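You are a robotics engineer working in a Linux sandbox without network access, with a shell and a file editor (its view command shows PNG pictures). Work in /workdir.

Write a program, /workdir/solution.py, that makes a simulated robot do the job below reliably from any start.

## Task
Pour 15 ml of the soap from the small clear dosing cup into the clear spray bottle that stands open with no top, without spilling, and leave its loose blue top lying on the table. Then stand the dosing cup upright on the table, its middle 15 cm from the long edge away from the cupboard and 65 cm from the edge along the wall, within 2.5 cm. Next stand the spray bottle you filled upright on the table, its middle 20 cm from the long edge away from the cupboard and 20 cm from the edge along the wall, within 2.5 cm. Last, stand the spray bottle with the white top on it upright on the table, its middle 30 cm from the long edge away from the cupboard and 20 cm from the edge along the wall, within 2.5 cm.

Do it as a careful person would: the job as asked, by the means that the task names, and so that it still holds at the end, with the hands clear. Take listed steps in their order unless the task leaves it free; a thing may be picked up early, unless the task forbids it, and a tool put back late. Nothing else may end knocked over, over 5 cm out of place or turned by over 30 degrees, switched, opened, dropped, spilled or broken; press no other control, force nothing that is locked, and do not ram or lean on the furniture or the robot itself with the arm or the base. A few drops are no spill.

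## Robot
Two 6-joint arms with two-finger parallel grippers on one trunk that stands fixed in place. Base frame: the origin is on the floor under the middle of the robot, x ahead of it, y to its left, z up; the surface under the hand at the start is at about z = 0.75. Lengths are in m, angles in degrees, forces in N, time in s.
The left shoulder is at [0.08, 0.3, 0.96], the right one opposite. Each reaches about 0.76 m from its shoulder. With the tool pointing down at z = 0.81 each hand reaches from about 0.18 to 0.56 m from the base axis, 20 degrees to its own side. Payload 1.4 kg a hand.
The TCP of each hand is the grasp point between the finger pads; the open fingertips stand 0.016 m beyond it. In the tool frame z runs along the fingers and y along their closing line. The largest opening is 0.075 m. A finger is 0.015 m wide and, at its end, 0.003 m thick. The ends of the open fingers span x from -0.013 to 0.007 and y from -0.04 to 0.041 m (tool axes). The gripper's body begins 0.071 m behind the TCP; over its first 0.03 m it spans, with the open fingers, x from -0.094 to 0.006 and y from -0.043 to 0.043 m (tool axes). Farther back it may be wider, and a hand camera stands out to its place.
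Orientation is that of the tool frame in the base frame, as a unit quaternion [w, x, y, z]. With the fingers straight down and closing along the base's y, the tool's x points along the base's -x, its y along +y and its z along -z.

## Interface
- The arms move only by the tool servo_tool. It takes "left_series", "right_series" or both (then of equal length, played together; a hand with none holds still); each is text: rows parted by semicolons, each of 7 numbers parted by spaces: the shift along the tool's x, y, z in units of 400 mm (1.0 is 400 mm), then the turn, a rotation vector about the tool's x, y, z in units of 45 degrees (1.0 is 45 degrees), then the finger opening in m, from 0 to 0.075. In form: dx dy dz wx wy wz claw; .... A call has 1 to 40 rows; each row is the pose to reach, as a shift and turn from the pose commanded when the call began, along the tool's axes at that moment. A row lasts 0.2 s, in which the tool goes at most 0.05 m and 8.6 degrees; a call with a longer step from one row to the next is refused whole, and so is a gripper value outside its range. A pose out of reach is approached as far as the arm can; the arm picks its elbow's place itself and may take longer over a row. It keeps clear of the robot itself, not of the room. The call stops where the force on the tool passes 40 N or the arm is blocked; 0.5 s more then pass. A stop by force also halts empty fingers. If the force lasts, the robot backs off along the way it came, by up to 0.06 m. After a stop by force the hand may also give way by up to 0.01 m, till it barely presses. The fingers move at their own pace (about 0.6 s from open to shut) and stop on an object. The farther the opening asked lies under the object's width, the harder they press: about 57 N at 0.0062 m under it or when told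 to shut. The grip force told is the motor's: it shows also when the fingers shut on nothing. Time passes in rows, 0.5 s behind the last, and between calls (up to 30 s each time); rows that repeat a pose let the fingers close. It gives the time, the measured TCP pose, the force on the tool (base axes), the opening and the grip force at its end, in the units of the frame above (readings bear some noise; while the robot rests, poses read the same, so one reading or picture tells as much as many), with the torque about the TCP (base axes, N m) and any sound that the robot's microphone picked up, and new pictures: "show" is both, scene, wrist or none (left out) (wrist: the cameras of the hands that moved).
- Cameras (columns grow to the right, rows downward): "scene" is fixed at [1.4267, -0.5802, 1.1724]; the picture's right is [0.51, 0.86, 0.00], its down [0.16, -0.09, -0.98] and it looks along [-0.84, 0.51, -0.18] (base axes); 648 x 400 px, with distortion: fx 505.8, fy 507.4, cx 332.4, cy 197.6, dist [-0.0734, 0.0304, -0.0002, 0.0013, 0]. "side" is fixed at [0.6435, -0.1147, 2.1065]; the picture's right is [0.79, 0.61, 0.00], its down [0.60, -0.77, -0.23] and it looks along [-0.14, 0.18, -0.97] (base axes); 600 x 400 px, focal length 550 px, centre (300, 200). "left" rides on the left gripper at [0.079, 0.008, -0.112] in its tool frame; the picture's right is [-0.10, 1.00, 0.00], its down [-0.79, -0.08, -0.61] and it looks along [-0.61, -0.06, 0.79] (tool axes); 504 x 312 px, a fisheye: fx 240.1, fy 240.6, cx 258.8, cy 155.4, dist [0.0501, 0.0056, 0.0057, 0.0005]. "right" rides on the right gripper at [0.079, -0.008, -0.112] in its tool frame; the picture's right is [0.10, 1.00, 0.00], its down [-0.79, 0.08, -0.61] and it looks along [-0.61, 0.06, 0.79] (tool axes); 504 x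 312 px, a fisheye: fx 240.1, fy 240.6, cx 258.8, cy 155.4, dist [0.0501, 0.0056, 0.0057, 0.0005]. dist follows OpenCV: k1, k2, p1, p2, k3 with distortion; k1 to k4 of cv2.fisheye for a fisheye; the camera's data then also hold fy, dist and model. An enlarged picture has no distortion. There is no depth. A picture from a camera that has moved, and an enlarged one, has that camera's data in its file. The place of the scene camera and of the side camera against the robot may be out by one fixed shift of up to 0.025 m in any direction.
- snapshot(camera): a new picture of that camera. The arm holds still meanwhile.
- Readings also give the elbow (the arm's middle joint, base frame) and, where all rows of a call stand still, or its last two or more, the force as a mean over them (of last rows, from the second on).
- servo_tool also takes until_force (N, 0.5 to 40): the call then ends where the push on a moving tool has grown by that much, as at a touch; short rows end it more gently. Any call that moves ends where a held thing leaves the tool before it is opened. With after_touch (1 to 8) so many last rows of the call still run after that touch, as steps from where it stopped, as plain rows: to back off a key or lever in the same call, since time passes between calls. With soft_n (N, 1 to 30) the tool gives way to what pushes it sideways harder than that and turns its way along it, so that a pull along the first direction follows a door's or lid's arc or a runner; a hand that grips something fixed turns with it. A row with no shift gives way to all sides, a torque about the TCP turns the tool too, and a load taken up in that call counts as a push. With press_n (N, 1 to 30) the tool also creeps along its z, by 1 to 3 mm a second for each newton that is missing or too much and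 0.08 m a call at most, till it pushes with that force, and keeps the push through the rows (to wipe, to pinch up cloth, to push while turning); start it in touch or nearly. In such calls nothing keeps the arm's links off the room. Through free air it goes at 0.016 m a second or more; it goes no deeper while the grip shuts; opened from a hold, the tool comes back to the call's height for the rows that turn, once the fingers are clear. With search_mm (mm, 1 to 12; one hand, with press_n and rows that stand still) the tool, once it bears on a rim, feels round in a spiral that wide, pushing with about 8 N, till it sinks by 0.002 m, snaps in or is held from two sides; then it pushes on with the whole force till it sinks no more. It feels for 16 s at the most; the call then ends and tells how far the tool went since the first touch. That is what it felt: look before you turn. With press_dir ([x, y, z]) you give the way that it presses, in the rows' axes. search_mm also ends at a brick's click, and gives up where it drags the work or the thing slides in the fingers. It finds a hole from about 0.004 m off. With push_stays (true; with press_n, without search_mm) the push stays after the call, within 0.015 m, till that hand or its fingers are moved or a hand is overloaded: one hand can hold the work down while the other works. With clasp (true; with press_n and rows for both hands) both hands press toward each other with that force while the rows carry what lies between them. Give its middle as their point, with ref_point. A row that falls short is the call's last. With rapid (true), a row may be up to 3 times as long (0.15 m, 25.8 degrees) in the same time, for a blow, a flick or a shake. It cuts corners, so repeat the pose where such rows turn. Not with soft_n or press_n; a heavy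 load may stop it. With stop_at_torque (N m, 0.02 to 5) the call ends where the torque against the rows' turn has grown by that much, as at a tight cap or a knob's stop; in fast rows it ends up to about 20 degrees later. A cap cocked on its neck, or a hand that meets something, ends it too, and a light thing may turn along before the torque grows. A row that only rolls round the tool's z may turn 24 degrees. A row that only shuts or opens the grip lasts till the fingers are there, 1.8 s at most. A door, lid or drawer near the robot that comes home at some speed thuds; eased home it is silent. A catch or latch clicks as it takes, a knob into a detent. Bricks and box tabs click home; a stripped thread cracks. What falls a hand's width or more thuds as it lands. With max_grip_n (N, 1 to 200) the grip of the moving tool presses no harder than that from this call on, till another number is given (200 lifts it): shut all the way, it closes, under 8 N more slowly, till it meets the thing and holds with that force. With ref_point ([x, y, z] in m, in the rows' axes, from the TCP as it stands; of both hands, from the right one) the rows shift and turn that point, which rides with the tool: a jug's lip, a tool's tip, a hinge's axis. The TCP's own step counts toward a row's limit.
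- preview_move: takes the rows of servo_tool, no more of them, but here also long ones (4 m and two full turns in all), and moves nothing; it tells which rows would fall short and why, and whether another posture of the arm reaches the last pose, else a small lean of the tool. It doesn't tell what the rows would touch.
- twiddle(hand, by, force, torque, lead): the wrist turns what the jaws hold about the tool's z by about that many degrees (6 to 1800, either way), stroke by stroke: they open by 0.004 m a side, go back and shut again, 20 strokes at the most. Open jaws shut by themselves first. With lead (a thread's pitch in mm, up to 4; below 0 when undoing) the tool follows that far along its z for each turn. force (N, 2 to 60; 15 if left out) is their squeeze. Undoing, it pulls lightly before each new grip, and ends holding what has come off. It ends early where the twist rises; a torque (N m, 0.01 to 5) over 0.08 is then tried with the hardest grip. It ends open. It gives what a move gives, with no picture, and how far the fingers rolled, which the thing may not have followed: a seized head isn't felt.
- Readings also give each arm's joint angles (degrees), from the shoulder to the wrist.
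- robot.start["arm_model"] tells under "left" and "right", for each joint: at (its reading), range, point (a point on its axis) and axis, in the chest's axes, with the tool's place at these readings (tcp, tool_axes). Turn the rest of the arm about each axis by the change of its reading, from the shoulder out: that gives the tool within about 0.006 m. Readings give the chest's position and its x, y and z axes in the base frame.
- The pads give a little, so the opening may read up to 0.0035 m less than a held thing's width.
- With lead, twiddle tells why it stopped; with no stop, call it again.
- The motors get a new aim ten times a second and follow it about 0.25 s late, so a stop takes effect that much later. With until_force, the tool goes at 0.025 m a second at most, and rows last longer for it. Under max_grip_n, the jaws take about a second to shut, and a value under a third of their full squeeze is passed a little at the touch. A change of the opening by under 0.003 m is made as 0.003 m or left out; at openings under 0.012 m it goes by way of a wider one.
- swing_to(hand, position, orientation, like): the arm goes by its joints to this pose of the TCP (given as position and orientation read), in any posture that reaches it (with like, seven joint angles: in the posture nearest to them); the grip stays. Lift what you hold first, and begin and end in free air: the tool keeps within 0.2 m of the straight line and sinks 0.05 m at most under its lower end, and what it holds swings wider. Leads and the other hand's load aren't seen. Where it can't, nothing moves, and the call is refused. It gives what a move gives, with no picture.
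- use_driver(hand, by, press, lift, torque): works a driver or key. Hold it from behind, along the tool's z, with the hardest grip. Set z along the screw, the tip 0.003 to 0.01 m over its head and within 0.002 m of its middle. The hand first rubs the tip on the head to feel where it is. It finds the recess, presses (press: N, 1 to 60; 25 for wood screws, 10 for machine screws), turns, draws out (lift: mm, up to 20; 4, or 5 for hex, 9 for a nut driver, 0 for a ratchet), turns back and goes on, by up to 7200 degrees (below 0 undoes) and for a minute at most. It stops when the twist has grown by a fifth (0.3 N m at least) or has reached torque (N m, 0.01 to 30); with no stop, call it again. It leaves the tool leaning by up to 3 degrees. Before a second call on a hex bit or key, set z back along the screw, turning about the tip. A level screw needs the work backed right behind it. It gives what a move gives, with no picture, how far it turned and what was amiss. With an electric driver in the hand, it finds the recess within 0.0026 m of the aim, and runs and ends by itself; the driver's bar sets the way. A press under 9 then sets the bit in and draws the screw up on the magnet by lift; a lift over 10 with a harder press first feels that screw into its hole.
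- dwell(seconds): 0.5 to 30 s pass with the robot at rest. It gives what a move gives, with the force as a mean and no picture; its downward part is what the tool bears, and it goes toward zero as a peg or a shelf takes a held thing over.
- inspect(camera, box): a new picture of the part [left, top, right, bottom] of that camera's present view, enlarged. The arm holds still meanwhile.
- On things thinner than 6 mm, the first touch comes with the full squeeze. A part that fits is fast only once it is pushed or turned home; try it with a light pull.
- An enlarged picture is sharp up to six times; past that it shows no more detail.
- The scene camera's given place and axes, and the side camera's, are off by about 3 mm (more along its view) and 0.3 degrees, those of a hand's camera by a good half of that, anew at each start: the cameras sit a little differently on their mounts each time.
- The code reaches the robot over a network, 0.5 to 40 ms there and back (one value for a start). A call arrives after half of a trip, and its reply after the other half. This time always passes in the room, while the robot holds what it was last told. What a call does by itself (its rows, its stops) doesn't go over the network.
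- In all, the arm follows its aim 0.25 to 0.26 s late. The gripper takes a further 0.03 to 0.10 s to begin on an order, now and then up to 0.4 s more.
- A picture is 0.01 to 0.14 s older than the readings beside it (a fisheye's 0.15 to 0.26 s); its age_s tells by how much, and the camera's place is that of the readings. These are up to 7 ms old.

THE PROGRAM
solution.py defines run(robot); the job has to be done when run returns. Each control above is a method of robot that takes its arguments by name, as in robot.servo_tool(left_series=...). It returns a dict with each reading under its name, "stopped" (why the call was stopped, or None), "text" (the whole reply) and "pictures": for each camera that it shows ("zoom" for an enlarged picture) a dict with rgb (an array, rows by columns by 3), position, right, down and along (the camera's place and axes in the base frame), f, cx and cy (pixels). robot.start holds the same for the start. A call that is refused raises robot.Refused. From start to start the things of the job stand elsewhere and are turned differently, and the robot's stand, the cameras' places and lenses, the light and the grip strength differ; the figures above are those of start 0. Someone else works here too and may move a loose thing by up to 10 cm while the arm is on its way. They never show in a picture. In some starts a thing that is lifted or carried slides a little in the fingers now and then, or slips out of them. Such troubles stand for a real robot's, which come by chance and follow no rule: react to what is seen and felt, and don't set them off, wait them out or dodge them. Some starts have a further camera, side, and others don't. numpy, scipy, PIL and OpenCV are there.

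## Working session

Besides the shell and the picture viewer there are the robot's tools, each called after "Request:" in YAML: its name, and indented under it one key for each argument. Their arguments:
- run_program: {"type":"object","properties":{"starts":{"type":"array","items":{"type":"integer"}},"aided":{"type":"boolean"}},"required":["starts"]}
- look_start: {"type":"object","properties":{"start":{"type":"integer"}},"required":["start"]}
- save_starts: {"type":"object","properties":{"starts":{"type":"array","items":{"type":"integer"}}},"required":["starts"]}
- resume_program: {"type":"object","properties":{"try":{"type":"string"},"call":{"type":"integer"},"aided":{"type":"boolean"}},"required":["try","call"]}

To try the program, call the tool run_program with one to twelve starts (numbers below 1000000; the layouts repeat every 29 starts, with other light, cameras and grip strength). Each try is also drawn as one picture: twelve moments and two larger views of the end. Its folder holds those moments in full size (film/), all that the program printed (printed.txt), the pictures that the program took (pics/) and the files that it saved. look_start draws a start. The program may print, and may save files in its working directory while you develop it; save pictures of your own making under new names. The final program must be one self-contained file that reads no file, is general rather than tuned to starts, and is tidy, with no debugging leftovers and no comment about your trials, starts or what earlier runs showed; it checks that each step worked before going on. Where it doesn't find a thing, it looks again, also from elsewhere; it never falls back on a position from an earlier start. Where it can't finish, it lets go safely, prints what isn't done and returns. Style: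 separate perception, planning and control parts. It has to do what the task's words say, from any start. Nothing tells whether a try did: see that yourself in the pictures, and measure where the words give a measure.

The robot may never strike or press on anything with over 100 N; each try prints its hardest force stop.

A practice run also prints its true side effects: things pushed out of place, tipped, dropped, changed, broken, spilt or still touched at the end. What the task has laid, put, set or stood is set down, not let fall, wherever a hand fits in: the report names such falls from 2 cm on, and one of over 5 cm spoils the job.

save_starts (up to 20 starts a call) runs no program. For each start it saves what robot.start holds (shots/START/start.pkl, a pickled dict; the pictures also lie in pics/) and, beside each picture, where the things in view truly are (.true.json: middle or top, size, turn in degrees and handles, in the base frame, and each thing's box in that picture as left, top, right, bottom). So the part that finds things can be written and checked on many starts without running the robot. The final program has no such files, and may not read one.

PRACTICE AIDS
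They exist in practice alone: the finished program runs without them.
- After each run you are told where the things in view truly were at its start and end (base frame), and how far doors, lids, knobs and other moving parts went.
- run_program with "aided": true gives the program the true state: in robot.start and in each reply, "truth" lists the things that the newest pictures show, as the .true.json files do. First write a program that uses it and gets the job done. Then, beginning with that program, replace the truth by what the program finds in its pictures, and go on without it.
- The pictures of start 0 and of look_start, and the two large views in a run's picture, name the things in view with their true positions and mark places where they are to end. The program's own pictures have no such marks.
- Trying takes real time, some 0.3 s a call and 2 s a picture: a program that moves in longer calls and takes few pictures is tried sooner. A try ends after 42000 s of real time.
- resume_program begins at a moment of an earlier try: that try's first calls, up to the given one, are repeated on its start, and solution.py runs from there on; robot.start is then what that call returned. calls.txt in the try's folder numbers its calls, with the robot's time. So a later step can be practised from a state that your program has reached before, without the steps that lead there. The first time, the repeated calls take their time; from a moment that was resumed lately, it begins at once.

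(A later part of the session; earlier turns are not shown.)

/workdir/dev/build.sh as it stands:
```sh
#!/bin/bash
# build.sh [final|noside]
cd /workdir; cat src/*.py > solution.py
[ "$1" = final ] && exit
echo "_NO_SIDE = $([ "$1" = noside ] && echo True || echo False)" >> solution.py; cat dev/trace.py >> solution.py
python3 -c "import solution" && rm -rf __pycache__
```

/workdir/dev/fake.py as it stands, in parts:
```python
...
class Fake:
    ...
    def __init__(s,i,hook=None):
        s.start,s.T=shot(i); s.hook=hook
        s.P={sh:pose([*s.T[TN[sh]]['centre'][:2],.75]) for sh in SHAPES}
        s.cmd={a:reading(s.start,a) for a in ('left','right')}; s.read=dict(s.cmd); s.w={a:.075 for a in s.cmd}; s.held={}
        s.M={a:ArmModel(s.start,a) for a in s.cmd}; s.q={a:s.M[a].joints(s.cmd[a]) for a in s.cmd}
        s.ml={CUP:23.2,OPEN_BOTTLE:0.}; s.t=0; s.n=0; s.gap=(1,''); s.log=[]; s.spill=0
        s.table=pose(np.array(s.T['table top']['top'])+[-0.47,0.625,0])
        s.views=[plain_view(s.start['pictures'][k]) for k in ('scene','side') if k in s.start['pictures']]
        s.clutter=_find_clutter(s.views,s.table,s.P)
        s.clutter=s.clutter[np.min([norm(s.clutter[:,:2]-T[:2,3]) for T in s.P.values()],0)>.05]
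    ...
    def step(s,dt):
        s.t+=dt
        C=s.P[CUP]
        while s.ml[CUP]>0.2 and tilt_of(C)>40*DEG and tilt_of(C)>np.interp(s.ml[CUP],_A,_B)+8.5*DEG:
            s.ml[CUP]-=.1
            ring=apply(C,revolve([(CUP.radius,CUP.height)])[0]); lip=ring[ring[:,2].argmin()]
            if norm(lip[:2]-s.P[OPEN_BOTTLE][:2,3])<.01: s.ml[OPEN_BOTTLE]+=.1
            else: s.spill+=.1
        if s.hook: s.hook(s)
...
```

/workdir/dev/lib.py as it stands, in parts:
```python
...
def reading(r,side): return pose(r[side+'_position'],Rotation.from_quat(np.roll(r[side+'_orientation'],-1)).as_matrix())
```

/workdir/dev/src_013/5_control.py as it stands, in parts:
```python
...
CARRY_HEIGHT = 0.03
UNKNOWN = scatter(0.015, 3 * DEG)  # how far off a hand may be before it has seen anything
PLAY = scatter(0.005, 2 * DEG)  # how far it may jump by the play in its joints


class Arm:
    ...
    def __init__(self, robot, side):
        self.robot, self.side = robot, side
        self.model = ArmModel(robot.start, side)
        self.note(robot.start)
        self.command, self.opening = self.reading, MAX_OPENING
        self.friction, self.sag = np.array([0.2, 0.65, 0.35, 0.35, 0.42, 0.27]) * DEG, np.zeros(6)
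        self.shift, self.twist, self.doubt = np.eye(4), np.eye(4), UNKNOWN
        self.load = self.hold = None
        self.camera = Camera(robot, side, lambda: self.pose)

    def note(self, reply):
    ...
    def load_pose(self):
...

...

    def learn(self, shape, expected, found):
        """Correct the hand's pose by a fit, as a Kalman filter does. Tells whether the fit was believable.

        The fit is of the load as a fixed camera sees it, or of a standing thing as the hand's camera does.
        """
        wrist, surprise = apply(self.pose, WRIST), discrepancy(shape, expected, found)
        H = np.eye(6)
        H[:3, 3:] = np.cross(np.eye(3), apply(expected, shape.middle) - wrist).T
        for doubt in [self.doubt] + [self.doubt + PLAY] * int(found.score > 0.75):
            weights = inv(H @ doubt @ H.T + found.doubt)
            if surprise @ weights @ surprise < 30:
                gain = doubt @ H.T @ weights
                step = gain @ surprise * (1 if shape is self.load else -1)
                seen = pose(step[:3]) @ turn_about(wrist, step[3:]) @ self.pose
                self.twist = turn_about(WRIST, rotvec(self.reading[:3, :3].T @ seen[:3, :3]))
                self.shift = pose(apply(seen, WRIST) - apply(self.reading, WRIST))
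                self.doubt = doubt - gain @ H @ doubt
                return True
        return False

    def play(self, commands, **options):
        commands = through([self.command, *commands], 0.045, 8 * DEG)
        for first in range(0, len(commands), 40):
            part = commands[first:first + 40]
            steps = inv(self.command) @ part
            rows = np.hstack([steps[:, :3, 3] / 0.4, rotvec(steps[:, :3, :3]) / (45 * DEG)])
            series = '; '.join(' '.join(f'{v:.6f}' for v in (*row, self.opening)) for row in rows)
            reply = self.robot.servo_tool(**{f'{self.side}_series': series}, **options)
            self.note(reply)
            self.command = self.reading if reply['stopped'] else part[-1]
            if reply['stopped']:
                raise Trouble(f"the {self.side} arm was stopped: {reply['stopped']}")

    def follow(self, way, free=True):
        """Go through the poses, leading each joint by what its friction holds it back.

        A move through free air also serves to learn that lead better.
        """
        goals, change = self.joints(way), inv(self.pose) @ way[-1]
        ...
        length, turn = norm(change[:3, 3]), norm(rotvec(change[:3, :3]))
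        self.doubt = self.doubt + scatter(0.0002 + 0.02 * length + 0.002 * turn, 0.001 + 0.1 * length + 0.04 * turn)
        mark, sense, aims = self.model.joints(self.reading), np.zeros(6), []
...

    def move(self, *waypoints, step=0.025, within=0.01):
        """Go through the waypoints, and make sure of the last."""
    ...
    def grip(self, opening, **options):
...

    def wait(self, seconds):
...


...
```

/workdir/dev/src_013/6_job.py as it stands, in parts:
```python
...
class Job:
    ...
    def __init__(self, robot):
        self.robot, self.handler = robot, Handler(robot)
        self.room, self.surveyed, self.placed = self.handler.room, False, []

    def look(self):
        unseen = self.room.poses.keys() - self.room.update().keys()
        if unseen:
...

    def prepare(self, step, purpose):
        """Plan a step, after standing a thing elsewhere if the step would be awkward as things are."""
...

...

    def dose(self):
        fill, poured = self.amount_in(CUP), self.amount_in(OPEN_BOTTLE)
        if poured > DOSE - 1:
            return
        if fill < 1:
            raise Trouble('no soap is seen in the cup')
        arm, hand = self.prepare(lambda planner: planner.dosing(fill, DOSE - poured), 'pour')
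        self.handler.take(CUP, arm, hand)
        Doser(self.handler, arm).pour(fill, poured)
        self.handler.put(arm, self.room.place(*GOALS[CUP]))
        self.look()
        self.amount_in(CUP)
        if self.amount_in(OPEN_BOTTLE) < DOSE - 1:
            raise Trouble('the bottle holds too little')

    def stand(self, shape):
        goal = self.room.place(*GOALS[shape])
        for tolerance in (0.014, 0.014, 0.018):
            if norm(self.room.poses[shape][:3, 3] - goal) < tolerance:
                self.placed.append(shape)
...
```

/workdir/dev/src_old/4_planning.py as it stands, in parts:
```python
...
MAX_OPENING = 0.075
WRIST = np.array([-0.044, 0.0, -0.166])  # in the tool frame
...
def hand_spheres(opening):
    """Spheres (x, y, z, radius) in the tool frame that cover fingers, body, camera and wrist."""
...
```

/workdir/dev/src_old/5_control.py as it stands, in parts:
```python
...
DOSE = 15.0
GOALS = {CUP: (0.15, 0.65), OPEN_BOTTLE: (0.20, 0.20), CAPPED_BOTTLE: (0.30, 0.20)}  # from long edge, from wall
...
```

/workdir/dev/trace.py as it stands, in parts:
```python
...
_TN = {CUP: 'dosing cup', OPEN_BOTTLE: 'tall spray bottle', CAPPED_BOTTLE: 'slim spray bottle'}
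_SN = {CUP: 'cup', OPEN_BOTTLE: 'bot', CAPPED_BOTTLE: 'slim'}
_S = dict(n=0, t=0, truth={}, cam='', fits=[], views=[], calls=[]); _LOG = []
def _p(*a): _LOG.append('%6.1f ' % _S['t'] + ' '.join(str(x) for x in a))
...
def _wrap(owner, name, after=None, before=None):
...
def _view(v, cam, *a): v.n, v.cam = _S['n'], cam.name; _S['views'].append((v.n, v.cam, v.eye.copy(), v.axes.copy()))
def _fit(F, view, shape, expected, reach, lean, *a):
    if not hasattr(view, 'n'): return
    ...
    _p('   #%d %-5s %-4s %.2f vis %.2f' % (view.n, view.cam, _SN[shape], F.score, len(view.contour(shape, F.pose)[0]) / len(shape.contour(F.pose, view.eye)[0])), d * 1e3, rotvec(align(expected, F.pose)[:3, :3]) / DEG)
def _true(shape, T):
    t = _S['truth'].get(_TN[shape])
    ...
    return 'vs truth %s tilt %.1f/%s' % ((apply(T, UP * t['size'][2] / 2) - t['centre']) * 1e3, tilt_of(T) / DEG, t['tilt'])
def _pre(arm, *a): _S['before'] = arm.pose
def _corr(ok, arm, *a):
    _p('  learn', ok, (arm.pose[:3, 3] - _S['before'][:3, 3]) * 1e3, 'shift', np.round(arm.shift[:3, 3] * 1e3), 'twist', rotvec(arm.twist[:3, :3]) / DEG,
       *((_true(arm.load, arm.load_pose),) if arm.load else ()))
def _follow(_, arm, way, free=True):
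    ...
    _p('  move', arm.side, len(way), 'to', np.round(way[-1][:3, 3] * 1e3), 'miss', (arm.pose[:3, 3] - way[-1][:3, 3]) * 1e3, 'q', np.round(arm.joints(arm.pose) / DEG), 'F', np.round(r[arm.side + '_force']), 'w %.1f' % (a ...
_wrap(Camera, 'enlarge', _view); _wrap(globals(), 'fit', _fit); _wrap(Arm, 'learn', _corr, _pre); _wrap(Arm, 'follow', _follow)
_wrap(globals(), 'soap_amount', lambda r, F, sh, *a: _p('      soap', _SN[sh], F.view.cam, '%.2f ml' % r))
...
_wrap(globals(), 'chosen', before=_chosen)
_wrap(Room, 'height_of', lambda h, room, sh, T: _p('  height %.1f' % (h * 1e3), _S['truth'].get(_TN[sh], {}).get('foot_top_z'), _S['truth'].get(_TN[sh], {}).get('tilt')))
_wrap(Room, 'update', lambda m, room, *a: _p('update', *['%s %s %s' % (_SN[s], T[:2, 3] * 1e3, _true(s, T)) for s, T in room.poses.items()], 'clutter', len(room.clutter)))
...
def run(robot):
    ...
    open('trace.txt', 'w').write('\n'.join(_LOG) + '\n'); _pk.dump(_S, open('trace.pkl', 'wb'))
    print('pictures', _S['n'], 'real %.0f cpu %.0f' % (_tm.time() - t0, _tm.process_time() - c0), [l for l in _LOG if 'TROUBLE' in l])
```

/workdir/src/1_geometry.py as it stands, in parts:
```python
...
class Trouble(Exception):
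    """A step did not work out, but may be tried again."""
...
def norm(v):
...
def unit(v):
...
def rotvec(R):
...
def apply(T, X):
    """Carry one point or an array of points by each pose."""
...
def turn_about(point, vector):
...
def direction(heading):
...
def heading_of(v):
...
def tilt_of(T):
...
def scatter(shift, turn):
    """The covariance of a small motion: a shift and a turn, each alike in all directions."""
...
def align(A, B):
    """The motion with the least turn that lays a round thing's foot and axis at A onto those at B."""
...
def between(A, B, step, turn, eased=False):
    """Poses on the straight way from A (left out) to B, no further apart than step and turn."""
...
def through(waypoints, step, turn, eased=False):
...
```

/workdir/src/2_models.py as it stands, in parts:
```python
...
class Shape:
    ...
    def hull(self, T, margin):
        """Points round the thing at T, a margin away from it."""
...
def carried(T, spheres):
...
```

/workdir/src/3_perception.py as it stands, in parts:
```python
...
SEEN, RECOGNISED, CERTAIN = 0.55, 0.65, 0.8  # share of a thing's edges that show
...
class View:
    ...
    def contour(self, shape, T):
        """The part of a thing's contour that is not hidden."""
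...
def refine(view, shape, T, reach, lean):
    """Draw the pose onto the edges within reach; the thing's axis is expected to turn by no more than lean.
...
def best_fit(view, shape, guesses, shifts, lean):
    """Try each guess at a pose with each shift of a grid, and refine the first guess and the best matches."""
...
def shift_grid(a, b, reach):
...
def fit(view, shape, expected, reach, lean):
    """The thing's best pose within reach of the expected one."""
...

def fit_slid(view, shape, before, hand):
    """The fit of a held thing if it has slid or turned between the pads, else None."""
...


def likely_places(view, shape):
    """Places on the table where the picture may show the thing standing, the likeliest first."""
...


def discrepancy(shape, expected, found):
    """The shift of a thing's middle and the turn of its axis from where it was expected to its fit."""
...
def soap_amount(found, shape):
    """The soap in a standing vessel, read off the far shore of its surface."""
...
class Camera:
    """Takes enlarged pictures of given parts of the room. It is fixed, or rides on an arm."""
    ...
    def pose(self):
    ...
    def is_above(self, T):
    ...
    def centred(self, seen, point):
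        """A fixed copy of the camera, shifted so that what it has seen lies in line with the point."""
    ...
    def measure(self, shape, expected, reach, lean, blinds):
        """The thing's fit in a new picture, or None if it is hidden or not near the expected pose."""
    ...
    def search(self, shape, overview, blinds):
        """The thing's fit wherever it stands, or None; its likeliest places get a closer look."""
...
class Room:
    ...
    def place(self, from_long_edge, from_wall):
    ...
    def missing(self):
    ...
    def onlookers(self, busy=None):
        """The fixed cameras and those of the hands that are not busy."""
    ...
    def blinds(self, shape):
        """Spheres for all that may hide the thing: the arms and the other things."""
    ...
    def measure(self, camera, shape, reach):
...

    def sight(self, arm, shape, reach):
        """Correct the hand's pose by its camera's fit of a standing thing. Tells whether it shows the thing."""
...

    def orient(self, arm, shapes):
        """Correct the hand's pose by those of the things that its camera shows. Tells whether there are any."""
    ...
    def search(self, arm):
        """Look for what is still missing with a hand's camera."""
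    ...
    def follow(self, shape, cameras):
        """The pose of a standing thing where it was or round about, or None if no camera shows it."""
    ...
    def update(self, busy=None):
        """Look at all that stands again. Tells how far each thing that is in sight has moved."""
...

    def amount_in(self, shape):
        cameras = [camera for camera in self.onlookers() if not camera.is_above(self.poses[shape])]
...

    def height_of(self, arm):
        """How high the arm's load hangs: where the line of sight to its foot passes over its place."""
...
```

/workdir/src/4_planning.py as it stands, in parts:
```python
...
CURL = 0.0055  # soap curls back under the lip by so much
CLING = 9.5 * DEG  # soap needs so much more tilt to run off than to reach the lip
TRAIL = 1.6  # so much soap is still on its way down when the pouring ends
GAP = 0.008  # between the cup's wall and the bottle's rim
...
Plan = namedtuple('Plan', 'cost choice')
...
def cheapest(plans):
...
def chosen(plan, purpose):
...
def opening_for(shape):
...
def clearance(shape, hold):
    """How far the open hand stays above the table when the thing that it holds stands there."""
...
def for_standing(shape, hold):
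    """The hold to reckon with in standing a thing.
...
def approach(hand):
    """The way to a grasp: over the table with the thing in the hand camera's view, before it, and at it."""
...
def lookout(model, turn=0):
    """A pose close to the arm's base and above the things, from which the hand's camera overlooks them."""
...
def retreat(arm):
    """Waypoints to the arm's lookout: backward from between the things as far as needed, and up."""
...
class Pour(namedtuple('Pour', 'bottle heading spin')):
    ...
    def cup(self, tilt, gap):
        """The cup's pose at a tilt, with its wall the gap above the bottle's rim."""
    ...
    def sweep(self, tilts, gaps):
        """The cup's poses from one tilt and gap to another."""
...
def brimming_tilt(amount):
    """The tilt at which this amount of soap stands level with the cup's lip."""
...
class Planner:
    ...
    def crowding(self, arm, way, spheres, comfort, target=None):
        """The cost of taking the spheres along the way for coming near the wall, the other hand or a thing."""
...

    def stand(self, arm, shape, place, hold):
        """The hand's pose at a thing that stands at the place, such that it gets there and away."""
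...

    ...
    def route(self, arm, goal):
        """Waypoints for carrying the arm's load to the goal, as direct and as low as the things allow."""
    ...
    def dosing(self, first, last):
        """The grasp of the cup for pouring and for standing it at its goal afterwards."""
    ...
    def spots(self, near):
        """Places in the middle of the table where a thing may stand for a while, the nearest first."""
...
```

```bash
cd /workdir && python3 - <<'E'
p='src/4_planning.py'; s=open(p).read(); s=s.replace("CLING = 9.5 * DEG","CLING = 8 * DEG"); open(p,'w').write(s)
p='src/3_perception.py'; s=open(p).read()
a=s.index('def fit_slid('); b=s.index('def likely_places')
s=s[:a]+'''def fit_held(view, shape, before, hand):
    """The fit of a held thing: where it was, unless it fits clearly better slid or turned between the pads."""
    jaws, axis = hand[:3, 1], before[:3, 2]
    guesses = [turn_about(hand[:3, 3], jaws * turn * DEG) @ before for turn in sorted(range(-18, 19, 3), key=abs)]
    near = refine(view, shape, before, 0.0007, DEG)
    far = best_fit(view, shape, guesses, shift_grid(axis, np.cross(jaws, axis), 0.018), DEG)
    return far if far.score > near.score + 0.12 else near


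'''+s[b:]
open(p,'w').write(s)

p='src/5_control.py'; s=open(p).read()
s=s.replace('''UNKNOWN = scatter(0.015, 3 * DEG)  # how far off a hand may be before it has seen anything
PLAY = scatter(0.005, 2 * DEG)  # how far it may jump by the play in its joints
''','''READABLE = 11.0  # less soap than this does not lie level enough in the bottle to go by


def errors(shift=0.0, turn=0.0, slide=0.0, swivel=0.0):
    """The covariance of a hand's shift and turn, and of its load's slide and swivel between the pads."""
    return np.diag(np.repeat([shift, turn, slide, swivel], [3, 3, 2, 1]) ** 2)


UNKNOWN = errors(0.015, 3 * DEG)  # how far off a hand may be before it has seen anything
PLAY = errors(0.005, 2 * DEG)  # how far it may jump by the play in its joints
SLIP = errors(slide=0.008, swivel=10 * DEG)
CREEP = errors(slide=0.002, swivel=2.5 * DEG)  # a slip too small to notice
''')
s=s.replace('''        self.load = self.hold = None
        self.camera = Camera(robot, side, lambda: self.pose)
''','''        self.load = self.hold = self.seen_hold = None  # the load's pose in the tool frame: reckoned, and last seen
        self.camera = Camera(robot, side, self)
        self.parked = carried(lookout(self.model), hand_spheres(MAX_OPENING))
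''')
a=s.index('    def learn('); b=s.index('    def play(')
s=s[:a]+'''    def learn(self, shape, expected, found, hand=0, hold=0):
        """Correct the hand's pose and its hold by a fit, as a Kalman filter does.

        hand and hold give the signs with which their errors show in the fit. Tells whether it was believable.
        """
        tcp, (x, jaws, z), wrist = self.pose[:3, 3], self.pose[:3, :3].T, apply(self.pose, WRIST)
        middle, surprise = apply(expected, shape.middle), discrepancy(shape, expected, found)
        H = np.eye(6, 9)
        H[:3, 3:] = np.transpose([*np.cross(np.eye(3), middle - wrist), x, z, np.cross(jaws, middle - tcp)])
        H[3:, 8] = jaws
        H *= np.repeat([hand, hold], [6, 3])
        for doubt in [self.doubt] + [self.doubt + PLAY + CREEP] * int(found.score > 0.75):
            weights = inv(H @ doubt @ H.T + found.doubt)
            if surprise @ weights @ surprise < 30:
                gain = doubt @ H.T @ weights
                step = gain @ surprise
                seen = pose(step[:3]) @ turn_about(wrist, step[3:6]) @ self.pose
                self.twist = turn_about(WRIST, rotvec(self.reading[:3, :3].T @ seen[:3, :3]))
                self.shift = pose(apply(seen, WRIST) - apply(self.reading, WRIST))
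                if self.load:
                    self.hold = pose([step[6], 0, step[7]], rot([0, step[8], 0])) @ self.hold
                self.doubt = doubt - gain @ H @ doubt
                return True
        return False

'''+s[b:]
s=s.replace("self.doubt = self.doubt + scatter(0.0002","self.doubt = self.doubt + errors(0.0002")
a=s.index('    def sight(self')
s=s[:a]+'''    def track(self, arm, cameras, reach):
        """Correct the load's pose by what the cameras show of it. Tells whether any shows it."""
        seen = False
        for camera in cameras:
            found = self.room.measure(camera, arm.load, reach)
            if found:
                found = found._replace(doubt=found.doubt + scatter(camera.error, 1.5 * DEG))
                seen |= arm.learn(arm.load, arm.load_pose, found, hand=1, hold=1)
        return seen

    def view_load(self, arm):
        view = arm.holding and arm.camera.look(arm.load.hull(arm.load_pose, 0.025), self.room.blinds(arm.load))
        if not view:
            raise Trouble(f'the {arm.load.name} is not in the {arm.side} hand')
        return view

    def has_slipped(self, arm):
        """See whether the load has slid in the fingers, and take note of how it sits now."""
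        shape, before = arm.load, arm.pose @ arm.seen_hold
        found = fit_held(self.view_load(arm), shape, before, arm.pose)
        slide = discrepancy(shape, before, found)
        if found.score > 0.45 and slide @ inv(found.doubt) @ slide < 16:
            return False
        arm.doubt = arm.doubt + SLIP
        if found.score > SEEN:
            arm.seen_hold = inv(arm.pose) @ found.pose
            now, doubt = align(before, found.pose) @ arm.load_pose, found.doubt + scatter(0.002, 3 * DEG)
            arm.learn(shape, arm.load_pose, found._replace(pose=now, doubt=doubt), hold=1)
        return True

    def take(self, shape, arm, hand):
        room = self.room
        over, near, _ = approach(hand)
        grasp = inv(room.poses[shape]) @ np.array([near, hand])
        arm.opening = MAX_OPENING
        arm.move(over)
        if max(room.update(arm).values(), default=0) > 0.01:
            raise Trouble('a thing has been moved')
        room.orient(self.other(arm), room.poses)
        near, hand = room.poses[shape] @ grasp
        for reach, waypoints, within in ((0.055, [near], 0.006), (0.02, [near, hand], 0.004), (0.012, [hand], 0.002)):
            if not room.sight(arm, shape, reach):
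                raise Trouble(f'the {shape.name} is not where it was')
            arm.opening = opening_for(shape)
            arm.move(*waypoints, step=0.015, within=within)
        self.close_on(arm, shape)
        arm.move(pose(UP * CARRY_HEIGHT) @ arm.pose, step=0.008, within=0.007)
        self.has_slipped(arm)
        self.track(arm, room.onlookers(arm), 0.012)

    def close_on(self, arm, shape):
        facing = pose(0 * UP, rot(UP * heading_of(arm.pose[:3, 2])))
        arm.load, arm.hold = shape, inv(arm.pose) @ self.room.poses.pop(shape) @ facing
        arm.seen_hold, arm.doubt = arm.hold, np.pad(arm.doubt[:6, :6], (0, 3)) + CREEP
        arm.grip(0, max_grip_n=shape.grip_force)
        found = refine(self.view_load(arm), shape, arm.load_pose, 0.0025, DEG)
        if found.score > SEEN:
            arm.hold = arm.seen_hold = inv(arm.pose) @ align(arm.load_pose, found.pose) @ arm.load_pose

    def travel(self, arm, hand):
        arm.move(*chosen(self.planner.route(arm, hand), f'carry the {arm.load.name}'))

    def put(self, arm, place):
        shape = arm.load
        self.has_slipped(arm)
        hand = chosen(self.planner.put(arm, shape, place, for_standing(shape, arm.hold)), f'stand the {shape.name}')
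        self.travel(arm, pose(UP * CARRY_HEIGHT) @ hand)
        arm.doubt = arm.doubt + CREEP
        for look in range(4):
            if not self.has_slipped(arm) and look:
                break
            self.track(arm, self.room.onlookers(arm), 0.03)
            upright = align(arm.pose @ for_standing(shape, arm.hold), pose(place + UP * 0.007))
            arm.move(upright @ arm.pose, step=0.008, within=0.003)
        self.touch_down(arm)
        arm.grip(opening_for(shape))
        self.room.poses[shape], arm.load = pose(place), None
        self.park(arm)

    def touch_down(self, arm):
        """Lower the load in small steps till it is seen to sink no more, but keep the hand off the table."""
        height, lowest = self.room.height_of(arm), max(0.002 - clearance(arm.load, arm.hold), -0.007)
        for _ in range(4):
            step = min(height - lowest, 0.005)
            if step < 0.0015:
                return
            arm.follow(between(arm.pose, pose(UP * -step) @ arm.pose, 0.002, DEG), free=False)
            before, height = height, self.room.height_of(arm)
            if before - height < 0.4 * step and height < 0.006:
                return

    def park(self, arm):
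        arm.move(*retreat(arm))

    def let_go(self, arm):
        """Stand what the arm holds at a free place nearby, and take the hand away."""
        if arm.holding:
            below, planner = np.r_[arm.load_pose[:2, 3], TABLE_Z], self.planner
            hold = for_standing(arm.load, arm.hold)
            plans = [Plan(planner.put(arm, arm.load, spot, hold).cost + norm(spot - below), spot)
                     for spot in [below, *planner.spots(below)]]
            self.put(arm, chosen(cheapest(plans), f'stand the {arm.load.name}'))
        else:
            arm.grip(arm.opening or MAX_OPENING)
            arm.load, arm.doubt = None, UNKNOWN
            self.park(arm)

    def survey(self):
        """Clear the hands and find everything, with the hands' cameras if the fixed ones do not."""
        room = self.room
        for arm in self.arms:
            self.let_go(arm)
        room.survey()
        for turn, arm in itertools.product((0, 35), self.arms):
            if room.missing() or room.table is None:
                arm.move(lookout(arm.model, turn))
                room.search(arm)
                self.park(arm)
        if room.missing() or room.table is None:
            raise Trouble(f"the {room.missing()[0].name if room.missing() else 'table'} is not found standing")
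        room.update()


class Doser:
    """Pours from the cup in an arm's hand, while the other cameras watch the lip and the level in the bottle."""

    def __init__(self, handler, arm):
        self.handler, self.room, self.arm = handler, handler.room, arm
        self.gauges = {}  # cameras that are centred on the bottle's mouth, with the bottle's pose as each shows it
        self.room.update(arm)
        mouth = UP * OPEN_BOTTLE.height
        self.room.sight(handler.other(arm), OPEN_BOTTLE, 0.03)
        for camera in self.room.onlookers(arm):
            found = self.room.measure(camera, OPEN_BOTTLE, 0.006)
            if found:
                gauge = camera.centred(apply(found.pose, mouth), apply(self.room.poses[OPEN_BOTTLE], mouth))
                self.gauges[gauge] = gauge.pose @ inv(camera.pose) @ found.pose

    def arrived(self):
        """The amount in the bottle, which has to stand where it stood."""
        amounts = []
        for gauge, bottle in self.gauges.items():
            found = not gauge.is_above(bottle) and self.room.measure(gauge, OPEN_BOTTLE, 0.006)
            if found and norm(np.cross(unit(bottle[:3, 3] - found.view.eye), (found.pose - bottle)[:3, 3])) < 0.004:
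                amounts.append(soap_amount(found._replace(pose=bottle), OPEN_BOTTLE))
        if not amounts:
            raise Trouble('the open spray bottle is not where it was')
        return np.mean(amounts)

    def watch(self, pour, reach):
        """Correct the cup's pose against the bottle, and tell the amount in the bottle."""
        arm, handler = self.arm, self.handler
        slipped = handler.has_slipped(arm)
        tracked = handler.track(arm, self.gauges, reach)
        if not (self.room.sight(arm, OPEN_BOTTLE, reach) or tracked):
            raise Trouble('the cup is not seen over the bottle')
        way = pour.sweep((55 * DEG, 80 * DEG), (GAP, GAP)) @ inv(arm.hold)
        if slipped and handler.planner.crowding(arm, way, hand_spheres(arm.width), 0.02) == np.inf:
            raise Trouble('the cup has slid too far to pour')
        return self.arrived()

    def tip(self, cups, turn):
        self.arm.follow(through([self.arm.pose, *cups @ inv(self.arm.hold)], 0.008, turn))

    def pour(self, first, last):
        """Pour till the bottle holds the dose, given the cup's brimming tilts before and after.

        Where the level in the bottle does not tell, the tilt sets the end. Gives the tilt reached.
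        """
        arm = self.arm
        pour = chosen(self.handler.planner.pour(arm, arm.hold, first, last), 'pour')
        back = pose(-0.02 * direction(pour.heading))  # from there the hand's camera sees the mouth
        self.handler.travel(arm, back @ pour.cup(0, 0.03) @ inv(arm.hold))
        self.handler.has_slipped(arm)
        tilt = first - 14 * DEG
        try:
            self.tip(back @ pour.sweep((0, tilt), (0.03, 0.03)), 3 * DEG)
            self.watch(pour, 0.035)
            tilt = first - 4 * DEG
            arm.move(back @ pour.cup(tilt, 0.02) @ inv(arm.hold), step=0.008)
            self.watch(pour, 0.012)
            tilt = first + DEG
            arm.move(pour.cup(tilt, GAP) @ inv(arm.hold), step=0.008, within=0.002)
            while True:
                arrived = self.watch(pour, 0.01)
                lacking, limit = DOSE - TRAIL - arrived, last + CLING + (8 if arrived > READABLE else 3) * DEG
                if lacking < 0 or tilt >= limit:
                    return tilt
                tilt = min(tilt + np.clip(0.7 * lacking, 1, 4.5) * DEG, limit)
                self.tip(pour.cup(tilt, GAP)[None], 0.5 * DEG)
                arm.wait(1)
        finally:
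            if arm.holding:
                self.withdraw(pour, tilt)

    def withdraw(self, pour, tilt):
        """Let the last drop fall into the mouth, then lift the cup and bring it upright."""
        lip, less = apply(self.arm.load_pose, pour.lip), tilt - 15 * DEG
        cups = pour.sweep((tilt, less), (GAP, GAP + 0.003))
        self.tip(pose(lip - apply(cups[0], pour.lip)) @ cups[1:], 2 * DEG)
        self.arm.wait(2)
        self.tip(pour.sweep((less, 0), (0.03, 0.03)), 4 * DEG)


'''
s=s.replace('''    def track(self, arm, cameras''','''    def other(self, arm):
        return self.arms[1 - self.arms.index(arm)]

    def track(self, arm, cameras''')
open(p,'w').write(s)

p='src/6_job.py'; s=open(p).read()
a=s.index('    def amount_in'); b=s.index('    def prepare')
s=s[:a]+s[b:]
s=s.replace('''False, []

''','''False, []
        self.fill, self.steepest = 0.0, 0.0  # what the cup held at first, and how far it has been tilted

''')
a=s.index('    def dose('); b=s.index('    def stand(')
s=s[:a]+'''    def dose(self):
        """Pour till the bottle's level or the cup's shows the dose; the cup is stood at its goal to read them."""
        for _ in range(3):
            left, arrived = self.room.amount_in(CUP), self.room.amount_in(OPEN_BOTTLE)
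            self.fill = max(self.fill, left)
            if max(arrived, self.fill - left - 0.8) > DOSE - TRAIL:
                return
            if left < 1:
                raise Trouble('no soap is seen in the cup')
            first = brimming_tilt(left)
            last = brimming_tilt(self.fill - DOSE) + np.clip(self.steepest - CLING - first, 0, 6 * DEG)
            arm, hand = self.prepare(lambda planner: planner.dosing(first, last), 'pour')
            self.handler.take(CUP, arm, hand)
            self.steepest = Doser(self.handler, arm).pour(first, last)
            self.handler.put(arm, self.room.place(*GOALS[CUP]))
            self.look()
        raise Trouble('the bottle holds too little')

'''+s[b:]
open(p,'w').write(s)

p='dev/trace.py'; s=open(p).read()
a=s.index('def _fit('); b=s.index('def _true(')
s=s[:a]+'''def _fit(F, view, shape, expected, reach=0, lean=0, *a):
    if not hasattr(view, 'n'): return
    held = isinstance(reach, np.ndarray)
    if held: reach, lean = 0.02, DEG
    d = apply(F.pose, shape.middle) - apply(expected, shape.middle)
    _S['fits'].append((view.n, view.cam, _SN[shape], expected, reach, lean, F.pose, F.score, view.eye.copy(), view.axes.copy(), view.blinds, dict(_S['truth'])))
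    _p('   #%d %-5s %-4s %.2f vis %.2f' % (view.n, 'HELD' if held else view.cam, _SN[shape], F.score, len(view.contour(shape, F.pose)[0]) / len(shape.contour(F.pose, view.eye)[0])), d * 1e3, rotvec(align(expected, F.pose)[:3, :3]) / DEG, 'tilt %.1f' % (tilt_of(F.pose) / DEG))
'''+s[b:]
s=s.replace("def _pre(arm, *a):","def _pre(arm, *a, **k):").replace("def _corr(ok, arm, *a):","def _corr(ok, arm, *a, **k):")
s=s.replace("*((_true(arm.load, arm.load_pose),) if","*((_true(arm.load, arm.load_pose), 'hold', apply(inv(arm.hold), 0 * UP) * 1e3, '%.1f' % (np.arcsin(-arm.hold[2, 2]) / DEG)) if")
s=s.replace("_wrap(globals(), 'fit', _fit);","_wrap(globals(), 'fit', _fit); _wrap(globals(), 'fit_held', _fit); _wrap(Handler, 'has_slipped', lambda r, *a: r and _p('SLIPPED'));")
s=s.replace("lambda h, room, sh, T: _p('  height %.1f' % (h * 1e3), _S['truth'].get(_TN[sh], {}).get('foot_top_z'), _S['truth'].get(_TN[sh], {}).get('tilt'))","lambda h, room, arm: _p('  height %.1f' % (h * 1e3), _S['truth'].get(_TN[arm.load], {}).get('foot_top_z'), _S['truth'].get(_TN[arm.load], {}).get('tilt'))")
s=s.replace("[l for l in _LOG if 'TROUBLE' in l]","[l for l in _LOG if 'SLIPPED' in l or 'SOUND' in l]")
open(p,'w').write(s)

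p='dev/fake.py'; s=open(p).read()
s=s.replace("def likely_places(","def fit_held(view,shape,before,hand): return fit(view,shape,before,.02,6*DEG)\ndef refine(view,shape,T,*a): return fit(view,shape,T,.004,2*DEG)\ndef likely_places(").replace("+8.5*DEG","+7.5*DEG")
s=s.replace("s.ml={CUP:23.2","s.ml={CUP:21.6")
open(p,'w').write(s)
E
cd dev && (python3 fake.py $(seq 0 14) > /tmp/a.txt 2>&1 & python3 fake.py $(seq 15 28) > /tmp/b.txt 2>&1; wait; cat /tmp/a.txt /tmp/b.txt | cut -c1-200)
```

```text
 0 Done.  t 129 pics 208 cpu 3 ml 14.0 spill 0.0 [0. 0. 0.] gap 5 table t74 (0.38, 'pour') dosi z0 open z0 spra z0
 1 Done.  t 136 pics 194 cpu 4 ml 14.0 spill 0.0 [1. 0. 0.] gap 7 spra t117 (0.5, 'carry the dosing cup') dosi z0 open z0 spra z0
 2 Done.  t 167 pics 229 cpu 6 ml 14.0 spill 0.0 [1. 0. 0.] gap 7 spra t146 (0.71, 'carry the dosing cup') open z0 dosi z0 open z0 spra z0
 3 Done.  t 132 pics 199 cpu 3 ml 14.0 spill 0.0 [0. 0. 0.] gap 6 open t99 (0.27, 'move the spray bottle with the white top') dosi z0 open z0 spra z0
 4 Done.  t 131 pics 210 cpu 3 ml 14.0 spill 0.0 [1. 0. 0.] gap 7 spra t111 (0.28, 'move the spray bottle with the white top') dosi z0 open z0 spra z0
 5 Done.  t 148 pics 194 cpu 3 ml 14.0 spill 0.0 [0. 1. 0.] gap 7 open t112 (1.56, 'carry the dosing cup') dosi z0 open z0 spra z0
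 6 Done.  t 131 pics 205 cpu 3 ml 14.0 spill 0.0 [1. 0. 0.] gap 7 spra t112 (0.28, 'move the spray bottle with the white top') dosi z0 open z0 spra z0
 7 Done.  t 131 pics 204 cpu 3 ml 14.0 spill 0.0 [1. 0. 0.] gap 7 spra t111 (0.46, 'pour') dosi z0 open z0 spra z0
 8 Done.  t 134 pics 212 cpu 3 ml 14.0 spill 0.0 [1. 0. 0.] gap 7 spra t113 (0.28, 'move the spray bottle with the white top') dosi z0 open z0 spra z0
 9 Done.  t 133 pics 199 cpu 3 ml 14.0 spill 0.0 [1. 0. 0.] gap 7 open t86 (0.27, 'pour') dosi z0 open z0 spra z0
10 Done.  t 130 pics 203 cpu 3 ml 14.0 spill 0.0 [1. 0. 0.] gap 7 spra t125 (0.29, 'pour') dosi z0 open z0 spra z0
11 Done.  t 136 pics 197 cpu 3 ml 14.0 spill 0.0 [1. 0. 0.] gap 7 spra t117 (0.66, 'carry the dosing cup') dosi z0 open z0 spra z0
12 Done.  t 131 pics 201 cpu 3 ml 14.0 spill 0.0 [1. 0. 0.] gap 7 spra t111 (0.27, 'move the spray bottle with the white top') dosi z0 open z0 spra z0
13 Done.  t 137 pics 188 cpu 3 ml 14.0 spill 0.0 [1. 0. 0.] gap 7 spra t131 (0.27, 'move the spray bottle with the white top') dosi z0 open z0 spra z0
14 Done.  t 132 pics 198 cpu 3 ml 14.0 spill 0.0 [1. 0. 0.] gap 7 open t86 (0.27, 'move the spray bottle with the white top') dosi z0 open z0 spra z0
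15 Done.  t 132 pics 179 cpu 4 ml 14.0 spill 0.0 [0. 0. 0.] gap 7 spra t113 (0.31, 'carry the dosing cup') dosi z0 open z0 spra z0
16 Done.  t 134 pics 207 cpu 3 ml 14.0 spill 0.0 [1. 0. 0.] gap 7 spra t113 (0.27, 'move the spray bottle with the white top') dosi z0 open z0 spra z0
17 Done.  t 137 pics 182 cpu 3 ml 14.0 spill 0.0 [1. 0. 0.] gap 6 table t74 (0.43, 'pour') dosi z0 open z0 spra z0
18 Done.  t 130 pics 205 cpu 3 ml 14.0 spill 0.0 [1. 0. 0.] gap 7 spra t124 (0.27, 'move the spray bottle with the white top') dosi z0 open z0 spra z0
19 Done.  t 132 pics 203 cpu 3 ml 14.0 spill 0.0 [1. 0. 0.] gap 7 open t100 (0.27, 'move the spray bottle with the white top') dosi z0 open z0 spra z0
20 Done.  t 138 pics 209 cpu 3 ml 14.0 spill 0.0 [1. 0. 0.] gap 7 open t104 (0.4, 'carry the spray bottle with the white top') dosi z0 open z0 spra z0
21 Done.  t 146 pics 195 cpu 4 ml 14.0 spill 0.0 [1. 0. 0.] gap 6 open t111 (0.82, 'carry the open spray bottle') dosi z0 open z0 spra z0
22 Done.  t 163 pics 231 cpu 6 ml 14.0 spill 0.0 [1. 0. 0.] gap 7 spra t157 (0.27, 'move the spray bottle with the white top') open z0 dosi z0 open z0 spra z0
23 Done.  t 132 pics 207 cpu 3 ml 14.0 spill 0.0 [0. 0. 0.] gap 7 spra t126 (0.28, 'move the spray bottle with the white top') dosi z0 open z0 spra z0
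24 Done.  t 134 pics 212 cpu 4 ml 14.0 spill 0.0 [1. 0. 0.] gap 6 open t86 (0.4, 'carry the spray bottle with the white top') dosi z0 open z0 spra z0
25 Done.  t 137 pics 202 cpu 3 ml 14.0 spill 0.0 [1. 0. 0.] gap 7 spra t131 (0.5, 'carry the dosing cup') dosi z0 open z0 spra z0
26 Done.  t 135 pics 204 cpu 3 ml 14.0 spill 0.0 [0. 0. 0.] gap 5 table t72 (0.32, 'pour') dosi z0 open z0 spra z0
27 Done.  t 132 pics 202 cpu 3 ml 14.0 spill 0.0 [1. 0. 0.] gap 7 open t86 (0.27, 'move the spray bottle with the white top') dosi z0 open z0 spra z0
28 Done.  t 137 pics 197 cpu 3 ml 14.0 spill 0.0 [0. 0. 0.] gap 6 open t103 (0.27, 'move the spray bottle with the white top') dosi z0 open z0 spra z0
```

```bash
cd /workdir && dev/build.sh
```

```text
(no output)
```

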